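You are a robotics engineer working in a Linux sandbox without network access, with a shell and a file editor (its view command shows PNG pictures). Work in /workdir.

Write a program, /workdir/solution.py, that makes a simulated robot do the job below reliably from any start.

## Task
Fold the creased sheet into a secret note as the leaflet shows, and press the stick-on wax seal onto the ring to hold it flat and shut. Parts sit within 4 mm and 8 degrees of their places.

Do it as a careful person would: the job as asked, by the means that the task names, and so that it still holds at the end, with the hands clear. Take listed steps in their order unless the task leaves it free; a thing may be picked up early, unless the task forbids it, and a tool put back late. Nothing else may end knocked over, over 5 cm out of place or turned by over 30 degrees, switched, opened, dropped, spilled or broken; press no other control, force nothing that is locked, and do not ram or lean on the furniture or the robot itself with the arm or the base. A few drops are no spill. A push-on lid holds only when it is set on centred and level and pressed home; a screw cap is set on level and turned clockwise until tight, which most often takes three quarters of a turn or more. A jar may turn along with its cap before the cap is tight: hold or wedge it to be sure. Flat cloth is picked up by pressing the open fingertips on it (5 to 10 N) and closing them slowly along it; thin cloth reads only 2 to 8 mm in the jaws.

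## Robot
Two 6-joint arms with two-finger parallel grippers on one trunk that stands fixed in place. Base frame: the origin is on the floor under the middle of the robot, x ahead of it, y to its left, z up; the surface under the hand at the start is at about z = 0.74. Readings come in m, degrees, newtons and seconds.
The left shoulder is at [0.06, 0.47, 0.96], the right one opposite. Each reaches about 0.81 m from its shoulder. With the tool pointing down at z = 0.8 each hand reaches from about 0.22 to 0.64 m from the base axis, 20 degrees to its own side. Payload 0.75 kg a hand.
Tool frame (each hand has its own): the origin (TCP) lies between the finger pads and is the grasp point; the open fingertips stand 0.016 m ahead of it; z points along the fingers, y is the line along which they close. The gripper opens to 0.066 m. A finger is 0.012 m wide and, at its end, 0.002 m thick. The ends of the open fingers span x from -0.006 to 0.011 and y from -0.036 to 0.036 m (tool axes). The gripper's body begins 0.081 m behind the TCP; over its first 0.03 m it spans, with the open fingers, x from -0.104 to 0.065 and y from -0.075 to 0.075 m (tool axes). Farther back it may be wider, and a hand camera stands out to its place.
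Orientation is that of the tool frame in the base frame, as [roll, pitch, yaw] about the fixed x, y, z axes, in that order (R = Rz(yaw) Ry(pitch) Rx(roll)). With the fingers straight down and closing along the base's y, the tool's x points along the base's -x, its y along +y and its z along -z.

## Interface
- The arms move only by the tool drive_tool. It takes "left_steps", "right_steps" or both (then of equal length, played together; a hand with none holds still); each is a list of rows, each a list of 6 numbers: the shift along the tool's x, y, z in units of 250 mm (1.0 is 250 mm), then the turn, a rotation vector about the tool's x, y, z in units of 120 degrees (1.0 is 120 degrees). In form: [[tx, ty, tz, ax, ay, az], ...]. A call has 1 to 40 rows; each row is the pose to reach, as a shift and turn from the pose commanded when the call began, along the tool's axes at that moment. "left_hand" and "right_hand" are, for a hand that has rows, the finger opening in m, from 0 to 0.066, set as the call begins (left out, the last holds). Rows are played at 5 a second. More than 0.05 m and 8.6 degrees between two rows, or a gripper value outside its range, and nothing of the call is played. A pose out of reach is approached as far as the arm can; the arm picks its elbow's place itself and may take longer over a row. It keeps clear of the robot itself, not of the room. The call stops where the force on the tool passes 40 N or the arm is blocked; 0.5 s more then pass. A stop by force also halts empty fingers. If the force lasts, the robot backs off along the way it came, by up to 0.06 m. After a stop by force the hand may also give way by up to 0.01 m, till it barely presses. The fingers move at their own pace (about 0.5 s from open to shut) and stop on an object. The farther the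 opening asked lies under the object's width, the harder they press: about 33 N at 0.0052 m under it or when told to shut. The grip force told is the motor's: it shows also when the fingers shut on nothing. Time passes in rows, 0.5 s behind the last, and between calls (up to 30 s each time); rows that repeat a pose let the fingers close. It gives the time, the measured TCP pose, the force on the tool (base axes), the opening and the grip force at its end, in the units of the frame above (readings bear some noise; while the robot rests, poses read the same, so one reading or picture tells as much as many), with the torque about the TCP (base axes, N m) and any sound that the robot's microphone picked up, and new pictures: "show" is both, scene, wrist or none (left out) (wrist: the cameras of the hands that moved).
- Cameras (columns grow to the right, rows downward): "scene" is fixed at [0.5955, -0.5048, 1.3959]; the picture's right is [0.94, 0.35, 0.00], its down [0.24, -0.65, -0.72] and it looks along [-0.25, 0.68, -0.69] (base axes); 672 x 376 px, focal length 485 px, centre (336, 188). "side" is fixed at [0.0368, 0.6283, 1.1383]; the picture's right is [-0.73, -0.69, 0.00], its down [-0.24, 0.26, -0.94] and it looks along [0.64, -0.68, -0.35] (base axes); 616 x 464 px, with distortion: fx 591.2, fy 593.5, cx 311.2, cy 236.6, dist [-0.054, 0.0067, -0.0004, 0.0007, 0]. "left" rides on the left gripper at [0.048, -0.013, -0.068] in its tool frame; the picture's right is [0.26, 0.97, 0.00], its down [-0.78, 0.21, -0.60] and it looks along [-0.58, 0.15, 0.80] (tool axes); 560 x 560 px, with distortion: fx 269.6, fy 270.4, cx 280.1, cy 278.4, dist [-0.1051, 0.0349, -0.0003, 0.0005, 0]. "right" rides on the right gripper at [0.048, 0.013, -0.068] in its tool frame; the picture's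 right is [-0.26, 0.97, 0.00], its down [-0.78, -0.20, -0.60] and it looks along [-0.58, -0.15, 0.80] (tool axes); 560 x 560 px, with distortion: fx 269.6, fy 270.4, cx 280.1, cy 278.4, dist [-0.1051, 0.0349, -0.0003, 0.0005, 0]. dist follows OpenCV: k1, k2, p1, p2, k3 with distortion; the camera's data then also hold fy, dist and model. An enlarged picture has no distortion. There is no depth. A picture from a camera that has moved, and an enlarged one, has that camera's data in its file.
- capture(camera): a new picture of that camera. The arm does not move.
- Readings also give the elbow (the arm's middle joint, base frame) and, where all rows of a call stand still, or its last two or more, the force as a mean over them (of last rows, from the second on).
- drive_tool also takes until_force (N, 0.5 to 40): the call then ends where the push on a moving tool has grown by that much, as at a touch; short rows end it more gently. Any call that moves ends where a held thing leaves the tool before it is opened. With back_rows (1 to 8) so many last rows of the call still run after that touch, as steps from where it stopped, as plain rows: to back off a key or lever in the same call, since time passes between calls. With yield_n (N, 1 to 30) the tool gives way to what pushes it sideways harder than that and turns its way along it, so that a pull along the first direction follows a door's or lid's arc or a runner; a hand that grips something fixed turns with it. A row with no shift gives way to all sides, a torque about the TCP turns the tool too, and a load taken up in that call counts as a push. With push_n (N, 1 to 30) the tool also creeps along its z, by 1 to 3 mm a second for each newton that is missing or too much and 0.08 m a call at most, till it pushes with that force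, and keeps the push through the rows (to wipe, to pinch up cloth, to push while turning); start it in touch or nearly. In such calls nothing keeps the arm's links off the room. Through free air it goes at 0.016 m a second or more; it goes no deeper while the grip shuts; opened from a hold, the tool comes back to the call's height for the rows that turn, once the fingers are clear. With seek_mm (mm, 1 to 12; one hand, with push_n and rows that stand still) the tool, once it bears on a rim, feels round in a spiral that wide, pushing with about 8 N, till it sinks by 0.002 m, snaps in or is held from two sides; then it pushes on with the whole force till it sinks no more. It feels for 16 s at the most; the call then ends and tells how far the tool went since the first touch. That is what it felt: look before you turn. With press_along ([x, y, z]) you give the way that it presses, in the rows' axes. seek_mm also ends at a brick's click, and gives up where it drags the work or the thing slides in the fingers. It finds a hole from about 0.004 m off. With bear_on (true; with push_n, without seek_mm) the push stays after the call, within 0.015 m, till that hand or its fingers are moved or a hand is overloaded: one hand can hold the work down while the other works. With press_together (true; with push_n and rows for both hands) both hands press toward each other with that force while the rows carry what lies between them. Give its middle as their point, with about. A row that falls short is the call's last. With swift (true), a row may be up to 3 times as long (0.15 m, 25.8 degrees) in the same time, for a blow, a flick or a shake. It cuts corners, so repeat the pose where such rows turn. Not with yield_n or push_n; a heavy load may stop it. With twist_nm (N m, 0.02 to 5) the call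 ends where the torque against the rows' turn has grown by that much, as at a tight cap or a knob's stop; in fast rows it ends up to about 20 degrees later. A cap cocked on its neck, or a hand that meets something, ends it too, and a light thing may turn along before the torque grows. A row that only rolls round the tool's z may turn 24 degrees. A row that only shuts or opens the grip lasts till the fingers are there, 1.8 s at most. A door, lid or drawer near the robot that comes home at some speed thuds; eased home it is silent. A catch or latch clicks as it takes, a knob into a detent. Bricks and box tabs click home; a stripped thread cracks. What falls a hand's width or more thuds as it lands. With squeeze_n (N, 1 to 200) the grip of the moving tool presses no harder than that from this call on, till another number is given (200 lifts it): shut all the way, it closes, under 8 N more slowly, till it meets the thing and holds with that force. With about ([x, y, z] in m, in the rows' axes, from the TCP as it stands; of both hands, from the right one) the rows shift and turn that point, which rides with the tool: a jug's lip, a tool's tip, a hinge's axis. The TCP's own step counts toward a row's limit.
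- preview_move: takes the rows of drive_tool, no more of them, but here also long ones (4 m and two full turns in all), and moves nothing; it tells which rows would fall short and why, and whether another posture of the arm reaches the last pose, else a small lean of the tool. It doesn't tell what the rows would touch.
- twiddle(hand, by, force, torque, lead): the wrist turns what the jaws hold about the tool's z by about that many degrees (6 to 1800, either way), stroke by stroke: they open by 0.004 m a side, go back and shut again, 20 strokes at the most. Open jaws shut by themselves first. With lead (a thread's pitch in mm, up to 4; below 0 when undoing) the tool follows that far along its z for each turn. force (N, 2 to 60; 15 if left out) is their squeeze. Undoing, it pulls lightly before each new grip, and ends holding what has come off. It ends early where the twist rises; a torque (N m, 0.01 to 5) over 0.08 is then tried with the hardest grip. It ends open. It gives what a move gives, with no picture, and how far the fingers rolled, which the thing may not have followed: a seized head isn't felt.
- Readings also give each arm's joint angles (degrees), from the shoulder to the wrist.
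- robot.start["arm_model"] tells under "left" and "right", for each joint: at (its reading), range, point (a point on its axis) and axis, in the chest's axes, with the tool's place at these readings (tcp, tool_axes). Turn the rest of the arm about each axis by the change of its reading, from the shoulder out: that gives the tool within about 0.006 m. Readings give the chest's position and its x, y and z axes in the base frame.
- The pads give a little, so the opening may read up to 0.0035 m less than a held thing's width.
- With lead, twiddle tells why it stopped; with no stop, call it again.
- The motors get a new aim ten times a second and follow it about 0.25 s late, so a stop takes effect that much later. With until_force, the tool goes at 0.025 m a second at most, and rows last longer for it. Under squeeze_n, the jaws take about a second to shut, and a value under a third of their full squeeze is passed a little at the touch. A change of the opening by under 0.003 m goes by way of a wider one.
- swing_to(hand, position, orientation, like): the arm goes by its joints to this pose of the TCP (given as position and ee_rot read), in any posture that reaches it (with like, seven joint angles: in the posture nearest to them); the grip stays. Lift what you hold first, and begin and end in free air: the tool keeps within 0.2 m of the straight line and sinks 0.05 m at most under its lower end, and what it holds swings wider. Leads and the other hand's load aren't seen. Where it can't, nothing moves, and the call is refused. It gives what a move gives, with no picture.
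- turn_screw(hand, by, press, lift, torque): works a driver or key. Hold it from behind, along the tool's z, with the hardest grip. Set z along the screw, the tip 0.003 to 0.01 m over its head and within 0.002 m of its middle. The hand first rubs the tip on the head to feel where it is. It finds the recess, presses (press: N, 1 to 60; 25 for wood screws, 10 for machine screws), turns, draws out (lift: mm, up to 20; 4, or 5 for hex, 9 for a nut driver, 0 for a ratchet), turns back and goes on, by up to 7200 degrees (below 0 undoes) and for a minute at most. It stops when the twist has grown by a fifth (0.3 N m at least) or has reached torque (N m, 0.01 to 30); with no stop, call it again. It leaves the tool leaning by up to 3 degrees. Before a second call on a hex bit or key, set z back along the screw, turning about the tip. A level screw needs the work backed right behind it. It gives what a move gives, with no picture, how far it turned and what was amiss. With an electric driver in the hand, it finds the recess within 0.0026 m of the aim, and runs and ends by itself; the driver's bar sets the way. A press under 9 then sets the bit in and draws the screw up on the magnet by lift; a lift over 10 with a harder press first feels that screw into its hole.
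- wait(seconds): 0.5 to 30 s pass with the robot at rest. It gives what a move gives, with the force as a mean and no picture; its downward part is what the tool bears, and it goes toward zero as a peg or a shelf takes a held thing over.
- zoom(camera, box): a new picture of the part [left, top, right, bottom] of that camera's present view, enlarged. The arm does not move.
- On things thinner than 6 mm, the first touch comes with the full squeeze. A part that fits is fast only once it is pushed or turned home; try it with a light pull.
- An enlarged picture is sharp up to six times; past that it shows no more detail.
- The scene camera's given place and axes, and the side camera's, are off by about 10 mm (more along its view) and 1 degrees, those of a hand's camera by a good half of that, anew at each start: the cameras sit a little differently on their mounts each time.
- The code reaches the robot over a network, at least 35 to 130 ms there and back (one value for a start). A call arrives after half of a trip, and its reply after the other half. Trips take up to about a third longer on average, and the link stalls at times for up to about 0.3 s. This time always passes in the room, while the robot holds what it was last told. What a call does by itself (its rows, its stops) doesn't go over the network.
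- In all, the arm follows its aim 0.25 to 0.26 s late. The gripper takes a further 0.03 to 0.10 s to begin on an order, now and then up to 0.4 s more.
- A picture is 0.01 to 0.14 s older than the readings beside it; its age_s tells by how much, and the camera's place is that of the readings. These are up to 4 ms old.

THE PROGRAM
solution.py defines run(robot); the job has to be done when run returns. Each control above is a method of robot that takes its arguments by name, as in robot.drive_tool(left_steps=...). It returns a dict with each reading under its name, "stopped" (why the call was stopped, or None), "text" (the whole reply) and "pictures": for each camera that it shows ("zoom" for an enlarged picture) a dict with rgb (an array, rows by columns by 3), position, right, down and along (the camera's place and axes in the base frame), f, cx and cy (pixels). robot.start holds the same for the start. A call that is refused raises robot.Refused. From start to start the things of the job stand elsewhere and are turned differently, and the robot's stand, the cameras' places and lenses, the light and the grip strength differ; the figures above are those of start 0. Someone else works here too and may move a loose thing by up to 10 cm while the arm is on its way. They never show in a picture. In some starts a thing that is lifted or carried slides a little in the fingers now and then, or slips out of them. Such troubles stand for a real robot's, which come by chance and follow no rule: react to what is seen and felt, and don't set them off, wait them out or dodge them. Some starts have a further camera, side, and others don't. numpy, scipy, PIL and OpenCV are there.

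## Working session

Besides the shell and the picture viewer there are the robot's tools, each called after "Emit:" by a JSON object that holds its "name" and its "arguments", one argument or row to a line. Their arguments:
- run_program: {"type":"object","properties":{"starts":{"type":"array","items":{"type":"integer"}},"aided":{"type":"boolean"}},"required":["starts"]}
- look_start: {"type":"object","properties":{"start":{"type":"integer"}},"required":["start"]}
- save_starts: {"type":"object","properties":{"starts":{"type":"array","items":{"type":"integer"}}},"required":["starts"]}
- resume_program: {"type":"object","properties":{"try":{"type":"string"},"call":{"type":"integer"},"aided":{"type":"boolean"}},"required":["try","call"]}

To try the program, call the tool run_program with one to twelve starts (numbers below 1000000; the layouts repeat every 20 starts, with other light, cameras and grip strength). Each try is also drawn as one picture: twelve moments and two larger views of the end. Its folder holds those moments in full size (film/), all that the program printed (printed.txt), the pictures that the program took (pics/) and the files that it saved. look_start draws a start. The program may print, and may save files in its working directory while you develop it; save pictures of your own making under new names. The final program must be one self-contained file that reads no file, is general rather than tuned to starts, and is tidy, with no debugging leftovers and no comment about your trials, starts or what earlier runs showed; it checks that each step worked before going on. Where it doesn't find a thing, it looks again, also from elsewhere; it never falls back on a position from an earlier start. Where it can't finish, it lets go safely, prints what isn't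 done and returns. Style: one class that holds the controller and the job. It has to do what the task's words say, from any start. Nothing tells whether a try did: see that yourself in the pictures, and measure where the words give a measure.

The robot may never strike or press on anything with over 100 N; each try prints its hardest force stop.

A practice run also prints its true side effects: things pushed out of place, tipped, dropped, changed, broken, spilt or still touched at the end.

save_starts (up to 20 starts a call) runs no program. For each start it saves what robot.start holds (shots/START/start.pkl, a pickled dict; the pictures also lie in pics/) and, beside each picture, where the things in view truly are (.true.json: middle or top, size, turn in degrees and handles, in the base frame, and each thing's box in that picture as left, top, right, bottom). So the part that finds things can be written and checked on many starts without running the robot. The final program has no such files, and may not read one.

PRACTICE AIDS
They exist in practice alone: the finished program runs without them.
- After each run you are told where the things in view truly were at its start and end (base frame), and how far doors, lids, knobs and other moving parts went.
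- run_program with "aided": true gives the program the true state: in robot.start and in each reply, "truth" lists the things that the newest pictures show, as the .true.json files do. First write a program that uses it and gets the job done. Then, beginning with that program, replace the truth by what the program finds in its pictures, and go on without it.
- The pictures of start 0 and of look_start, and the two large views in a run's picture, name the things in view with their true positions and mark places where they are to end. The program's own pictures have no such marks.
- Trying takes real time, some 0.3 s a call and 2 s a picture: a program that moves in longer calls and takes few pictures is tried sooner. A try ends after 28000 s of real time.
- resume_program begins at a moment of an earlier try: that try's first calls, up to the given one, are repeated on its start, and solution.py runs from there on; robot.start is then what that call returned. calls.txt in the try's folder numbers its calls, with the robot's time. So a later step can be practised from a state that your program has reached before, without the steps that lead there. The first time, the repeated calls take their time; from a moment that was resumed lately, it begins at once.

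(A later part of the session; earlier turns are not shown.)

View /workdir/pics/m.png

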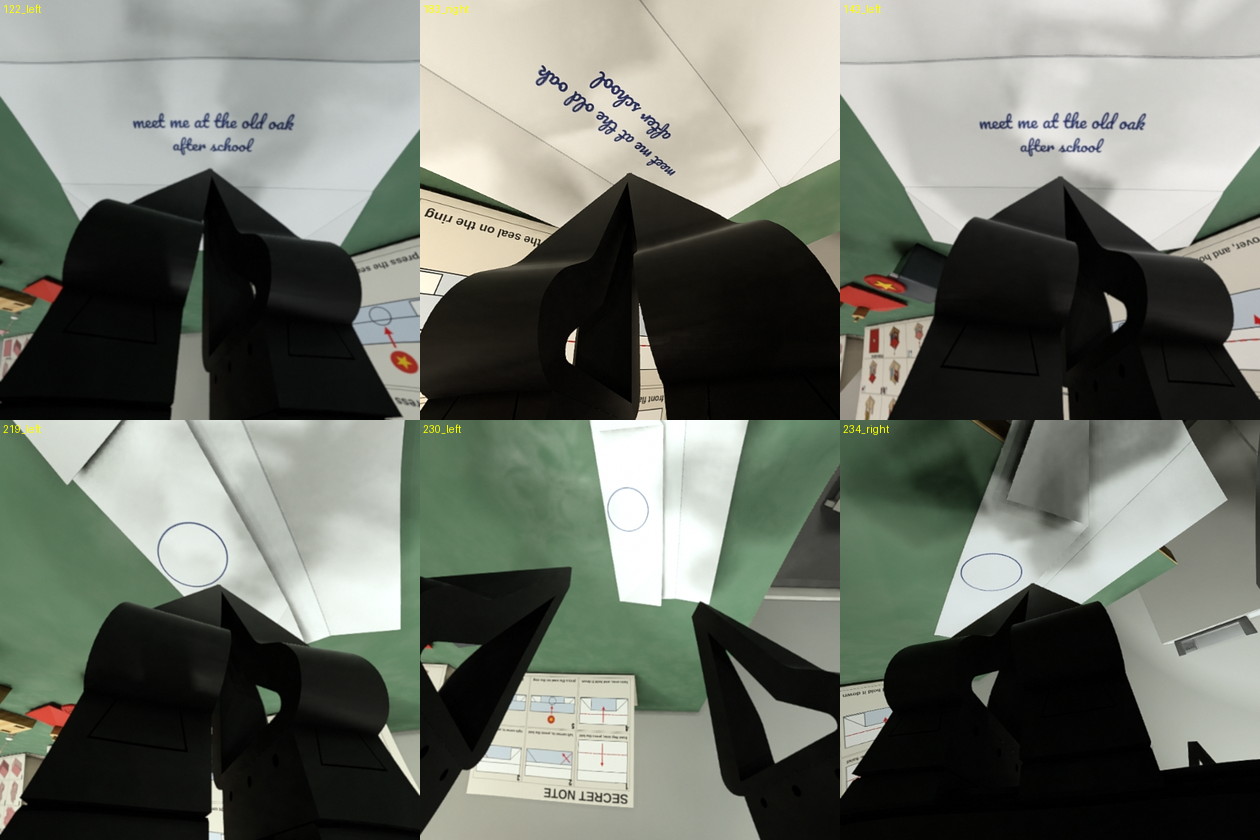

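```bash
cd /workdir; cat p1.py; cat p2.py
```

```text
"""Fold a creased sheet into a secret note and close it with a stick-on seal."""
from itertools import product

import cv2
import numpy as np
from scipy.spatial.distance import cdist
from scipy.spatial.transform import Rotation

DEG = np.pi / 180
TABLE = 0.74
UP = np.array([0.0, 0.0, 1.0])

# The sheet's frame: X along the long creases, Y from the flap toward the hem.
HALF_LENGTH, HALF_MIDDLE, HEM_WIDTH, FLAP_WIDTH, CORNER_LEG = 0.1397, 0.046, 0.055, 0.069, 0.065
HINGE_HEIGHTS = [0.00035, 0.00025, 0.00025, 0.00075]
RING, RING_RADIUS = np.array([0, -0.018, 0.0015]), 0.0245
SEAL_THICKNESS, STAR_AREA, HOLDER_TOP, HOLDER_BEHIND, HOLDER_RADIUS = 0.004, 245e-6, TABLE + 0.045, 0.032, 0.056
FRESH_ANGLES = np.array([17.8, 16.0, 16.0, 19.9]) * DEG
CARRIED_ANGLES = np.array([90.0, 0.0, 0.0, 65.0]) * DEG
PINCHED_ANGLES = np.array([49.0, 0.0, 0.0, 26.0]) * DEG
PRESSED_ANGLES = np.array([174.0, 162.0, 162.0, 170.0]) * DEG
FOLDED_ANGLES = np.array([165.0, 150.0, 150.0, 160.0]) * DEG

# The job's steps. One hand works at each, and the other holds the sheet on one of these spots.
FLAP, LEFT_CORNER, RIGHT_CORNER, HEM, SEAL = STEPS = range(5)
STEP_NAMES = ("front flap", "left corner", "right corner", "hem", "seal")
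WORKER = ("right", "left", "left", "left", "right")
HOLD_SPOTS = ([(x, 0.036) for x in (-0.115, -0.08, 0.08, 0.115)], [(0.02, -0.028), (0.045, -0.028), (0.07, -0.028)],
              [(-0.02, -0.028), (-0.055, -0.028), (-0.095, -0.033)], [(x, -0.034) for x in (-0.095, -0.05, 0.05, 0.095)],
              [(x, 0.02) for x in (-0.115, -0.09, 0.09, 0.115)])
DRAG_FORCE, HOLD_FORCE, PRESS_FORCE, SEAL_FORCE = 6.5, 8, 12, 18

# The arms: the six moving joints, their stiffness (N m/rad), their dead band from friction, and their safe range.
HANDS = ("left", "right")
OTHER, SIDE = {"left": "right", "right": "left"}, {"left": 1, "right": -1}
JOINTS = [0, 1, 3, 4, 5, 6]
STIFFNESS = np.array([43.0, 265.0, 227.0, 10.0, 37.0, 10.0])
DEAD_BAND = np.array([0.12, 0.85, 0.5, 0.28, 0.35, 0.25]) * DEG
SAFE_JOINTS = np.array([(-160, -90, 30, -160, 10, -170), (160, 68, 165, 160, 122, 170)]) * DEG
SAG_PER_NM = 0.145 * DEG
UPPER_ARM, FOREARM, WRIST_BEHIND = 0.306, 0.3, 0.2
WIDE, SEAL_OPENING, TIP_AHEAD, TIP_SIDE = 0.066, 0.058, 0.016, 0.0026
TIP_CORNERS = np.array([(TIP_SIDE + x, y, TIP_AHEAD) for x in (-0.005, 0.005) for y in (-0.0024, 0.0024)])

# How far each arm may be off (six joints, its base, its camera's mount), and a single picture's pose.
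ARM_SPREAD = np.r_[np.array([1.5, 1.5, 1.5, 3, 2, 2]) * DEG, [0.006] * 3, [0.9 * DEG] * 3,
                   0.004, 0.004, 0.009, [0.6 * DEG] * 3]
PICTURE_SPREAD = np.r_[[0.0004] * 3, [0.1 * DEG] * 3]

# The room: the robot's trunk, the leaflet's backward slope, the chart of the table and the places tried for the sheet.
TRUNK_FRONT, TRUNK_TOP, WORK_AREA_RIGHT, LEAFLET_SLOPE = 0.17, 0.83, -0.28, 0.45
WORK_AREA_MIDDLE = (0.42, 0.13)
CHART = np.stack(np.meshgrid(np.arange(0.1, 0.8, 0.004), np.arange(-0.08, 0.221, 0.01), [TABLE]), -1)[:, :, 0]
STATIONS = np.mgrid[0.29:0.471:0.012, -0.03:0.196:0.016].reshape(2, -1).T
AMPLE, ENOUGH = 0.02, 0.01


def turn(vector):
    return cv2.Rodrigues(np.asarray(vector, float))[0]


def turn_vector(matrix):
    return Rotation.from_matrix(matrix).as_rotvec()


def pose(rotation=np.eye(3), position=(0, 0, 0)):
    out = np.eye(4)
    out[:3, :3], out[:3, 3] = rotation, position
    return out


def nudge(six):
    return pose(turn(six[3:]), six[:3])


def unnudge(frame):
    return np.r_[frame[:3, 3], cv2.Rodrigues(frame[:3, :3])[0][:, 0] if np.trace(frame[:3, :3]) < 2.99
                 else (frame[[2, 0, 1], [1, 2, 0]] - frame[[1, 2, 0], [2, 0, 1]]) / 2]


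def apply(frame, points):
    return np.asarray(points) @ frame[:3, :3].T + frame[:3, 3]


def unit(vectors):
    return vectors / (np.linalg.norm(vectors, axis=-1, keepdims=True) + 1e-12)


def wrap(angle):
    return (angle + np.pi) % (2 * np.pi) - np.pi


def bearing(angle):
    return np.stack([np.cos(angle), np.sin(angle), np.zeros(np.shape(angle))], -1)


def azimuth(vector):
    return np.arctan2(vector[..., 1], vector[..., 0])


def on_table(places):
    """The frames of one or many places (x, y, turn) on the table."""
    x, y, spin = np.moveaxis(np.asarray(places, float), -1, 0)
    frames = np.tile(pose(position=UP * TABLE), (*x.shape, 1, 1))
    frames[..., 0, 0], frames[..., 0, 1], frames[..., 0, 3] = np.cos(spin), -np.sin(spin), x
    frames[..., 1, 0], frames[..., 1, 1], frames[..., 1, 3] = np.sin(spin), np.cos(spin), y
    return frames


def place_of(frame):
    return np.r_[frame[:2, 3], azimuth(frame[:3, 0])]


def stations(spin):
    return np.c_[STATIONS, np.full(len(STATIONS), spin)]


def attitude(heading, lean=0.0, back=0.0):
    """Fingers down, the camera's side toward `heading`, the wrist leaning toward `back`."""
    return turn(np.cross(UP, bearing(back)) * lean) @ turn(UP * heading) @ np.diag([1.0, -1.0, -1.0])


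def tip_at(point, rotation, across=0.0):
    """The tool's pose that puts the fingers' end, `across` beside the middle, on a point."""
    return pose(rotation, np.asarray(point) - rotation @ [TIP_SIDE, across, TIP_AHEAD])


def touch(point, rotation):
    """The tool's pose that rests the lowest part of the shut fingers on a point."""
    corners = TIP_CORNERS @ rotation.T
    weight = np.exp((corners[:, 2].min() - corners[:, 2]) / 2e-4)
    return pose(rotation, point - weight @ corners / weight.sum())


def shifted(frame, shift):
    return pose(position=shift) @ frame


def lifted(frame, height):
    return shifted(frame, UP * height)


def between(start, end, step, step_turn=6 * DEG):
    """Poses on the straight way from start (left out) to end."""
    spin = turn_vector(start[:3, :3].T @ end[:3, :3])
    shift = end[:3, 3] - start[:3, 3]
    count = int(max(np.linalg.norm(shift) / step, np.linalg.norm(spin) / step_turn)) + 1
    return [pose(start[:3, :3] @ turn(spin * t), start[:3, 3] + shift * t) for t in np.arange(1, count + 1) / count]


def project(picture, points):
    """Pixel indices of points given in the camera's frame."""
    depth = np.maximum(points[..., 2], 1e-3)
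    x, y = points[..., 0] / depth, points[..., 1] / depth
    k = picture.get("dist", np.zeros(5))
    r2 = np.minimum(x * x + y * y, 4)
    gain = 1 + k[0] * r2 + k[1] * r2 * r2
    u = x * gain + 2 * k[2] * x * y + k[3] * (r2 + 2 * x * x)
    v = y * gain + k[2] * (r2 + 2 * y * y) + 2 * k[3] * x * y
    return np.stack([picture["cx"] + picture["f"] * u, picture["cy"] + picture.get("fy", picture["f"]) * v], -1) - 0.5


def ray(picture, pixel):
    """The direction, in the camera's frame, in which a pixel looks."""
    matrix = np.array([[picture["f"], 0, picture["cx"]], [0, picture["fy"], picture["cy"]], [0, 0, 1]])
    return np.append(cv2.undistortPoints(np.reshape(pixel, (1, 1, 2)) + 0.5, matrix, np.array(picture["dist"])), 1)


def camera_pose(picture):
    u, _, v = np.linalg.svd(np.array([picture["right"], picture["down"], picture["along"]]).T)
    return pose(u @ v, picture["position"])


def sample(image, pixels):
    """The image's values at any array of pixel positions; zero outside it."""
    flat = np.clip(pixels.reshape(-1, 2), -9, 9999).astype("f4")
    padded = np.pad(flat, ((0, -len(flat) % 1024 or 1024), (0, 0))).reshape(-1, 1024, 2)
    values = cv2.remap(image, padded, None, cv2.INTER_LINEAR).reshape(-1, *image.shape[2:])
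    return values[:len(flat)].reshape(*pixels.shape[:-1], *image.shape[2:])


def covered(outlines, rays):
    """Whether rays from the camera pass through any of some convex outlines, all in the camera's frame."""
    walls = [np.cross(outline, np.roll(outline, -1, 0)) * np.sign(np.linalg.det(outline[:3])) for outline in outlines]
    return np.any([(rays @ wall.T > 0).all(-1) for wall in walls], 0)


def greenness(rgb):
    return (rgb[..., 1] - (rgb[..., 0] + rgb[..., 2]) / 2) / (rgb[..., 1] + 8)


def hinge(fold, angle):
    """A panel's frame in that of its crease; the crease's axis lies a little above the paper."""
    return lifted(nudge([0, 0, 0, -angle, 0, 0]) @ pose(position=-UP * HINGE_HEIGHTS[fold]), HINGE_HEIGHTS[fold])


def crease_frames(angles):
    """For each crease its frame: origin in its middle, x along it, its unfolded panel toward -y, z up."""
    flap = pose(position=(0, -HALF_MIDDLE, 0))
    flap_back = flap @ hinge(FLAP, angles[FLAP]) @ nudge([0, 0, 0, 0, np.pi, 0])
    corners = [flap_back @ nudge([-side * (HALF_LENGTH - CORNER_LEG / 2), CORNER_LEG / 2 - FLAP_WIDTH, 0,
                                  0, 0, -side * np.pi / 4]) for side in (-1, 1)]
    return [flap, *corners, nudge([0, HALF_MIDDLE, 0, 0, 0, np.pi])]


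def panels(angles):
    """The outlines of flap, left corner, right corner, hem and middle, in the sheet's frame."""
    a, b, c = HALF_LENGTH, HALF_LENGTH - CORNER_LEG, CORNER_LEG / np.sqrt(2)
    stub = CORNER_LEG - FLAP_WIDTH
    corner = [(-c, 0), (0, -c), (c, 0)]
    shapes = [[(-a, 0), (-a, stub), (-b, -FLAP_WIDTH), (b, -FLAP_WIDTH), (a, stub), (a, 0)], corner, corner,
              [(-a, 0), (-a, -HEM_WIDTH), (a, -HEM_WIDTH), (a, 0)],
              [(-a, -HALF_MIDDLE), (a, -HALF_MIDDLE), (a, HALF_MIDDLE), (-a, HALF_MIDDLE)]]
    frames = [frame @ hinge(fold, angles[fold]) for fold, frame in enumerate(crease_frames(angles))] + [np.eye(4)]
    return [np.array(shape) @ frame[:3, :2].T + frame[:3, 3] for shape, frame in zip(shapes, frames)]


def edge_weights(spacing):
    """Matrices that turn the panels' stacked vertices into points along their edges and the edges' ways; creases count once."""
    shapes = panels(FRESH_ANGLES)
    vertices = np.vstack(shapes)
    pick, points, ways, first = np.eye(len(vertices)), [], [], 0
    for shape in shapes:
        for i in (1, 3) if shape is shapes[-1] else range(len(shape)):
            a, b = pick[first + i], pick[first + (i + 1) % len(shape)]
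            count = int(np.linalg.norm((b - a) @ vertices) / spacing)
            points += [a + (b - a) * (k + 0.5) / count for k in range(count)]
            ways += [b - a] * count
        first += len(shape)
    return np.array(points), np.array(ways)


EDGE_POINTS, EDGE_WAYS = edge_weights(0.004)


def finger_lines(opening):
    """The edges of the fingers that a hand's camera sees against the room, in the tool's frame."""
    lines = np.array([[(7.5, 0, 16), (-2.2, 0, 16)], [(-2.2, 0, 16), (-18.5, 4.5, -30)],
                      [(7.5, 2.35, 16), (13.8, 15.76, -15)]]) * 1e-3 + [0, opening / 2, 0]
    return np.concatenate([lines, lines * [1, -1, 1]])


def normals(picture, points, ways):
    """Pixels of points in the camera's frame and the unit normals of the edges through them."""
    pixels = project(picture, points)
    return pixels, unit(project(picture, points + unit(ways) * 1e-4) - pixels)[:, ::-1] * [1, -1]


def find_steps(image, pixels, outward, reach, judge):
    """Search along each normal for the strongest step that `judge` accepts; gives its pixel and success."""
    offsets = np.arange(-reach - 4, reach + 4.01, 0.5)
    profiles = sample(image, pixels[:, None] + offsets[:, None] * outward[:, None])
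    middle = np.arange(8, len(offsets) - 8)
    level, accepted = judge(profiles, middle - 7, middle + 7)
    strength = np.where(accepted, level[:, middle - 2] - level[:, middle + 2], 0)
    around = middle[strength.argmax(1), None] + np.arange(-4, 4)
    weight = np.take_along_axis(np.maximum(-np.diff(level), 0), around, 1) ** 2
    shift = (weight * (offsets[around] + 0.25)).sum(1) / (weight.sum(1) + 1e-9)
    return pixels + shift[:, None] * outward, strength.max(1) > 10


def paper_to_table(profiles, inner, outer):
    level, green = (profiles[..., 0] + profiles[..., 2]) / 2, greenness(profiles)
    return level, ((green[:, outer] > green[:, inner] + 0.06) & (green[:, outer] > 0.1) & (green[:, inner] < 0.09)
                   & (level[:, inner] > 60) & (level[:, inner] > 1.25 * level[:, outer]))


def finger_to_room(profiles, inner, outer):
    return -profiles, (profiles[:, inner] < 80) & (profiles[:, inner] > 0) & (profiles[:, outer] > 1.5 * profiles[:, inner] + 20)


def slopes(function, x):
    value = function(x)
    return value, np.array([function(x + step) - value for step in np.eye(len(x)) * 1e-6]).T * 1e6


def refine(residuals, guess, spread, scale, rounds=3):
    """Robust least squares with a prior around zero; gives the solution, its residuals and weighted slopes."""
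    prior = np.diag(np.asarray(spread) ** -2.0)
    for _ in range(rounds):
        miss, slope = slopes(residuals, guess)
        weight = 1 / (scale ** 2 + miss ** 2)
        guess = guess - np.linalg.solve(prior + slope.T @ (slope * weight[:, None]), prior @ guess + slope.T @ (weight * miss))
    return guess, residuals(guess), slope * np.sqrt(weight)[:, None]


def condense(slope, miss, scale, noise):
    """Boil pixel residuals down to a few whitened rows, allowing for noise that all of them share."""
    basis, rows = np.linalg.qr(slope)
    white = np.linalg.inv(np.linalg.cholesky(np.eye(len(rows)) + (rows * noise ** 2) @ rows.T))
    return white @ rows, white @ basis.T @ (miss / np.hypot(scale, miss))


def hand_balls(tools, opening):
    """Centres and radii of balls that cover a hand at the given poses; the first eight are the fingers."""
    fingers = [(x, side * (opening / 2 + y), z, radius) for side in (-1, 1) for x, y, z, radius in (
        (0.002, 0.003, 0.004, 0.009), (0, 0.005, -0.012, 0.014), (0, 0.007, -0.032, 0.021), (0, 0.004, -0.056, 0.027))]
    rail = [(0, y, -0.093, 0.02) for y in np.linspace(-0.06, 0.06, 7)]
    body = [(0, 0, -0.125, 0.034), (0, 0, -0.16, 0.038), (0, 0, -0.2, 0.042), (0.03, 0, -0.095, 0.016),
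            (0.055, 0, -0.078, 0.015), (-0.05, 0, -0.122, 0.02), (-0.083, 0, -0.114, 0.034)]
    balls = np.array(fingers + rail + body)
    return balls[:, :3] @ np.swapaxes(tools[..., :3, :3], -1, -2) + tools[..., None, :3, 3], balls[:, 3]


def hand_gap(tools, opening, other, other_opening):
    """The least distance between a hand that goes through series of poses and the other hand."""
    (centres, radii), (others, other_radii) = hand_balls(tools, opening), hand_balls(other, other_opening)
    distances = cdist(centres.reshape(-1, 3), others) - other_radii
    return (distances.min(1).reshape(centres.shape[:-1]) - radii).min((-1, -2))


def posture(shoulder, tools):
    """The arm's six joint angles for tool poses, but for their signs and zeros."""
    ahead = tools[..., :3, 2]
    reach = tools[..., :3, 3] - WRIST_BEHIND * ahead - shoulder
    stretch, across = np.linalg.norm(reach, axis=-1), unit(np.cross(UP, reach))
    rise, dip = (np.arccos(np.clip((stretch ** 2 + a * a - b * b) / (2 * stretch * a), -1, 1))
                 for a, b in ((UPPER_ARM, FOREARM), (FOREARM, UPPER_ARM)))
    forearm = np.cos(dip)[..., None] * unit(reach) + np.sin(dip)[..., None] * np.cross(across, unit(reach))
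    pivot = unit(np.cross(forearm, ahead))
    return np.stack([azimuth(reach), -rise - np.arcsin(reach[..., 2] / stretch), rise + dip,
< truncated lines 323-372 >
...- 90) * DEG)
        push = [tip_at(on_arc(along, *at), rotation) for at in np.linspace((radius, 50 * DEG), (0.018, 160 * DEG), 5)]
        start = shifted(push[0], (0, -0.015, 0))
        spots = [touch((along + side * span, 0.0045, 0), rotation) for side in (-1, 1)]
        options.append([lifted(start, 0.05), start, *push, *spots, lifted(spots[1], 0.05)])
    return crease_frames(angles)[fold] @ np.array(options)


def pinch_options(angles):
    """Ways to pinch the edge of hem or flap: three poses of approach, one that carries the sheet, three that let go."""
    for fold, radius, alongs in ((HEM, 0.037, (0, -0.06, 0.06)), (FLAP, 0.044, (0, -0.04, 0.04))):
        for along, heading in product(alongs, (0, np.pi)) if angles[fold] < 100 * DEG else ():
            grasp, carry = (tip_at(on_arc(along, radius, angle), attitude(heading, np.pi / 2 - angle, -np.pi / 2))
                            for angle in np.maximum(angles[fold], (45 * DEG, CARRIED_ANGLES[fold])))
            start = shifted(grasp, (0, -0.021 * np.clip(2.25 - angles[fold] / (20 * DEG), 0, 1), 0))
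            above = shifted(start, (0, -0.02 * (angles[fold] > 30 * DEG) * np.cos(angles[fold]), 0.05))
            if fold == HEM:
                leave = [lifted(carry, 0.025), lifted(grasp, 0.002), *(shifted(grasp, (0, -0.025, z)) for z in (0.002, 0.05))]
            else:
                leave = [lifted(carry, z) for z in (0.006, 0.003, 0.03, 0.06)]
            yield fold, crease_frames(angles)[fold] @ np.array([above, start, grasp, *leave])


def seal_grasp(lean):
    """In the frame of the seal's underside, the tool's pose that holds it by its rim."""
    return tip_at((0, 0, 0.005 * np.sin(lean)), attitude(-np.pi / 2, lean, -np.pi / 2))


def seal_options():
    """The way to set the seal on the ring, and ways to press its middle and its two sides with shut fingers."""
    setting = shifted(seal_grasp(0), RING)
    presses = [[touch(RING + (0, y, SEAL_THICKNESS), attitude(heading * DEG, lean * DEG, -np.pi / 2)) for y in (0, 0.015, -0.01)]
               for lean in (5, 15) for heading in (270, 225, 180)]
    return np.array([(lifted(setting, 0.04), setting)]), np.array([(lifted(spots[0], 0.03), *spots) for spots in presses])


class NoteFolder:
    """The controller of both arms, and the job."""

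    def __init__(self, robot):
        self.robot, self.reading = robot, robot.start
        self.links, self.mount, self.aim, self.goal, self.lag, self.way, self.opening = {}, {}, {}, {}, {}, {}, {}
        for hand in HANDS:
            model, chest = robot.start["arm_model"][hand], np.array(robot.start["chest position"])
            u, _, v = np.linalg.svd(np.array(model["tool_axes"]).T)
            links = self.links[hand] = {"axes": unit(np.array(model["axis"])[JOINTS]),
                                        "points": np.array(model["point"])[JOINTS] + chest,
                                        "at": np.array(model["at"])[JOINTS] * DEG,
                                        "signs": np.array([-SIDE[hand], 1, 1, -SIDE[hand], 1, -SIDE[hand]]),
                                        "tool": pose(u @ v, np.array(model["tcp"]) + chest)}
            links["zeros"] = links["at"] - links["signs"] * posture(self.shoulder(hand), links["tool"])
            self.mount[hand] = np.linalg.inv(self.read_pose(hand)) @ camera_pose(robot.start["pictures"][hand])
            self.lag[hand], self.way[hand] = {1: -DEAD_BAND.copy(), -1: DEAD_BAND.copy()}, np.ones(6)
            self.opening[hand] = WIDE
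        self.errors, self.finger_fits = {hand: np.zeros(18) for hand in HANDS}, {hand: [] for hand in HANDS}
        self.sightings, self.lays, self.lay, self.covariance = [], [], None, None
        self.free, self.far, self.near = np.zeros(CHART.shape[:2]), (0.8, 0), (0.1, 0)
        self.seal, self.holder, self.grasp, self.ring = None, None, None, None
        self.calibrated, self.doubted = set(), None
        self.expect((*WORK_AREA_MIDDLE, 0), FRESH_ANGLES, 0.2)

    # ---- kinematics ----

    def read_pose(self, hand):
        rotation = Rotation.from_euler("xyz", self.reading[hand + "_ee_rot"], degrees=True).as_matrix()
        return pose(rotation, self.reading[hand + "_position"])

    def shoulder(self, hand):
        return self.links[hand]["points"][1]

    def chain(self, hand, joints):
        """The joints' axes, points on them and the tool's pose, as the motors tell them."""
        links = self.links[hand]
        rotation, shift, axes, points = np.eye(3), np.zeros(3), [], []
        for axis, point, angle in zip(links["axes"], links["points"], joints - links["at"]):
            axes.append(rotation @ axis)
            points.append(rotation @ point + shift)
            rotation = rotation @ turn(axis * angle)
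            shift = points[-1] - rotation @ point
        return np.array(axes), np.array(points), pose(rotation, shift) @ links["tool"]

    def invert(self, hand, target, joints):
        for _ in range(40):
            axes, points, tool = self.chain(hand, joints)
            miss = np.r_[target[:3, 3] - tool[:3, 3], turn_vector(target[:3, :3] @ tool[:3, :3].T)]
            if np.abs(miss).max() < 1e-6:
                return joints
            slope = np.vstack([np.cross(axes, tool[:3, 3] - points).T, axes.T])
            step = np.linalg.solve(slope.T @ slope + 1e-7 * np.eye(6), slope.T @ miss)
            joints = joints + step * min(1, 0.3 / np.abs(step).max())
        raise RuntimeError(f"the {hand} arm cannot reach {target[:3, 3].round(3)}")

    def joints(self, hand, tool=None):
        coarse = np.array(self.reading[hand + "_joint angles"])[JOINTS] * DEG
        return self.invert(hand, self.read_pose(hand) if tool is None else tool, coarse)

    def base_error(self, hand, errors):
        centre = self.shoulder(hand)
        return pose(position=centre) @ nudge(errors[6:12]) @ pose(position=-centre)

    def true_pose(self, hand, joints=None, errors=None):
        """Where the tool truly is, by the estimate of the arm's errors."""
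        joints = self.joints(hand) if joints is None else joints
        errors = self.errors[hand] if errors is None else errors
        return self.base_error(hand, errors) @ self.chain(hand, joints + errors[:6])[2]

    def true_camera(self, hand, joints, errors):
        return self.true_pose(hand, joints, errors) @ self.mount[hand] @ nudge(errors[12:18])

    def rough_joints(self, hand, targets):
        """Nearly the joint readings that truly put the tool at one or many poses."""
        links, errors = self.links[hand], self.errors[hand]
        angles = posture(self.shoulder(hand), np.linalg.inv(self.base_error(hand, errors)) @ targets)
        return wrap(links["zeros"] + links["signs"] * angles - errors[:6])

    def solve(self, hand, target):
        """The joint readings that truly put the tool at a pose."""
        errors = self.errors[hand]
        seed = self.rough_joints(hand, target) + errors[:6]
        return self.invert(hand, np.linalg.inv(self.base_error(hand, errors)) @ target, seed) - errors[:6]

    def sag(self, hand, joints):
        axes, points, tool = self.chain(hand, joints)
        masses = [(0.8, (points[1] + points[2]) / 2, 1), (0.7, (points[2] + points[4]) / 2, 2),
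                  (0.9, apply(tool, (-0.012, 0, -0.125)), 5)]
        torque = sum(np.cross(centre - points, -9.81 * mass * UP) * (np.arange(6) <= last)[:, None]
                     for mass, centre, last in masses)
        return SAG_PER_NM * (axes * torque).sum(1)

    def bend(self, hand, joints, force):
        """How far the soft joints must be led on for the fingers' end to bear down with a force."""
        axes, points, tool = self.chain(hand, joints)
        return (axes * np.cross(apply(tool, (TIP_SIDE, 0, TIP_AHEAD)) - points, -force * UP)).sum(1) / STIFFNESS

    # ---- motion ----

    def sync(self, hand):
        """Make the commanded pose a known one: the pose where the hand stands."""
        joints = self.joints(hand)
        self.reading = self.robot.swing_to(hand=hand, position=self.reading[hand + "_position"],
                                           orientation=self.reading[hand + "_ee_rot"],
                                           like=self.reading[hand + "_joint angles"])
        self.aim[hand], self.goal[hand] = joints, self.joints(hand)

    def play(self, hand, aims):
        """Command a series of joint positions. If the arm is stopped, its command is no longer known."""
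        rows = [self.chain(hand, self.aim[hand])[2]]
        for aim in aims:
            rows += between(rows[-1], self.chain(hand, aim)[2], 0.045, 8 * DEG)
        self.aim[hand] = None
        while len(rows) > 1:
            relative = [np.linalg.inv(rows[0]) @ row for row in rows[1:21]]
            steps = [np.r_[row[:3, 3] / 0.25, turn_vector(row[:3, :3]) / (120 * DEG)].tolist() for row in relative]
            self.reading = self.robot.drive_tool(**{hand + "_steps": steps, hand + "_hand": self.opening[hand]})
            if self.reading["stopped"] or "out of reach" in self.reading["text"]:
                raise RuntimeError(f"the {hand} hand was stopped: {self.reading['stopped'] or 'out of reach'}")
            rows = rows[len(steps):]
        self.aim[hand] = aims[-1]

    def aim_for(self, hand, joints, way):
        """The command at which joints that come the given way stop at these readings."""
        return joints - self.sag(hand, joints) - np.where(way > 0, self.lag[hand][1], self.lag[hand][-1])

    def follow(self, hand, track):
        """Go through a series of joint readings, with sag and friction allowed for."""
        aims = []
        for joints in track:
            moved = np.abs(joints - self.goal[hand]) > 0.04 * DEG
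            self.way[hand] = np.where(moved, np.sign(joints - self.goal[hand]), self.way[hand])
            self.goal[hand] = np.where(moved, joints, self.goal[hand])
            aims.append(self.aim_for(hand, joints, self.way[hand]))
        self.play(hand, aims)

    def track(self, hand, poses, step):
        """The joint readings along straight lines through true poses."""
        track = [self.solve(hand, waypoint) for start, end in zip(poses, poses[1:])
                 for waypoint in between(start, end, step, min(7 * DEG, step * 8))]
        if np.abs(np.diff([self.solve(hand, poses[0]), *track], axis=0)).max() > np.pi / 2:
            raise RuntimeError(f"the {hand} wrist cannot turn that far")
        return track

    def glide(self, hand, poses, step=0.01, force=0.0):
        """Go along straight lines through the given true poses, bearing down on the way if asked."""
        track = self.track(hand, [self.true_pose(hand), *poses], step)
        self.follow(hand, [joints + self.bend(hand, joints, force) for joints in track])

    def rise(self, hand, height=0.05):
        self.glide(hand, [lifted(self.true_pose(hand), height)], 0.012)

    def settle(self, hand, target, within=0.0012):
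        """Correct the hand in free air till it rests at the target, and learn the joints' friction."""
        for _ in range(6):
            joints = self.joints(hand)
            if np.linalg.norm((self.true_pose(hand, joints) - target)[:3, 3]) < within:
                break
            goal = self.solve(hand, target)
            way = np.sign(goal - joints)
            wanted = np.abs(goal - joints) > np.array([0.04, 0.04, 0.04, 0.1, 0.1, 0.3]) * DEG
            aim = np.where(wanted, self.aim_for(hand, goal, way), self.aim[hand])
            self.play(hand, [(self.aim[hand] + aim) / 2, aim])
            miss = np.clip(self.joints(hand) - goal, -0.3 * DEG, 0.3 * DEG)
            for sign in (1, -1):
                learnt = self.lag[hand][sign] + 0.7 * miss * (wanted & (way == sign))
                self.lag[hand][sign] = np.clip(learnt, -sign * DEAD_BAND - DEG, -sign * DEAD_BAND + DEG)
            self.way[hand] = np.where(wanted, way, self.way[hand])
        self.goal[hand] = self.joints(hand)
        if np.linalg.norm((self.true_pose(hand) - target)[:3, 3]) > 0.005:
            raise RuntimeError(f"the {hand} hand does not get to its place")

    def bear(self, hand, target, force, rows=1):
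        """Come down on a place from just above it, and bear on it with a force for so many rows."""
        self.glide(hand, [lifted(target, 0.005)], 0.008)
        self.settle(hand, lifted(target, 0.004))
        joints = self.solve(hand, target)
        bent = joints + self.bend(hand, joints, force)
        self.follow(hand, [*np.linspace(self.joints(hand), joints, 3)[1:],
                           *np.linspace(joints, bent, 3 + int(force / 5))[1:], *[bent] * rows])
        if (self.true_pose(hand) - target)[2, 3] > 0.0035:
            raise RuntimeError(f"something is under the {hand} hand")

    def travel(self, hand, target, opening=WIDE):
        """Rise, cross over by the joints clear of the other hand, and come down to the target."""
        if self.true_pose(hand)[2, 3] < TABLE + 0.05:
            self.rise(hand)
        here, other, routes = self.true_pose(hand), self.true_pose(OTHER[hand]), []
        for aside in (0, 0.04, 0.08, 0.12):
            ends = [shifted(end, (0, SIDE[hand] * aside, max(0, TABLE + 0.11 - end[2, 3]))) for end in (here, target)]
            first, last = (self.rough_joints(hand, end) for end in ends)
            crossing = np.linspace(first, last, int(np.max(np.abs(last - first) / np.repeat([3 * DEG, 6 * DEG], 3))) + 2)
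            tools = np.array([self.true_pose(hand, joints) for joints in crossing])
            gap = min(hand_gap(tools, WIDE, other, self.opening[OTHER[hand]]), self.room(hand, tools, WIDE))
            routes.append((min(gap, AMPLE) - aside / 50, ends, crossing))
            if gap > AMPLE:
                break
        _, ends, crossing = max(routes, key=lambda route: route[0])
        self.opening[hand] = opening
        self.follow(hand, [*self.track(hand, [here, ends[0]], 0.02), *crossing[1:-1], self.solve(hand, ends[1]),
                           *self.track(hand, [ends[1], target], 0.015)])

    def grip(self, hand, opening):
        self.opening[hand] = opening
        self.play(hand, [self.aim[hand]] * 3)

    def loaded(self, hand):
        return self.opening[hand] == 0 and self.reading[hand + "_gripper_width"] > 0.03

    def park(self, hand):
        """Take a hand up and out of the way; it opens unless it holds the seal."""
        if self.aim.get(hand) is None:
            up = self.read_pose(hand)[2, :3] * 0.015 / 0.25 * (self.read_pose(hand)[2, 3] < TABLE + 0.15)
            self.reading = self.robot.drive_tool(**{hand + "_steps": [[*(up * k), 0, 0, 0] for k in range(6)],
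                                                    hand + "_hand": self.opening[hand]})
            self.sync(hand)
        if np.linalg.norm((self.true_pose(hand) - parked(hand))[:3, 3]) > 0.05:
            self.travel(hand, parked(hand), 0 if self.loaded(hand) else WIDE)
```

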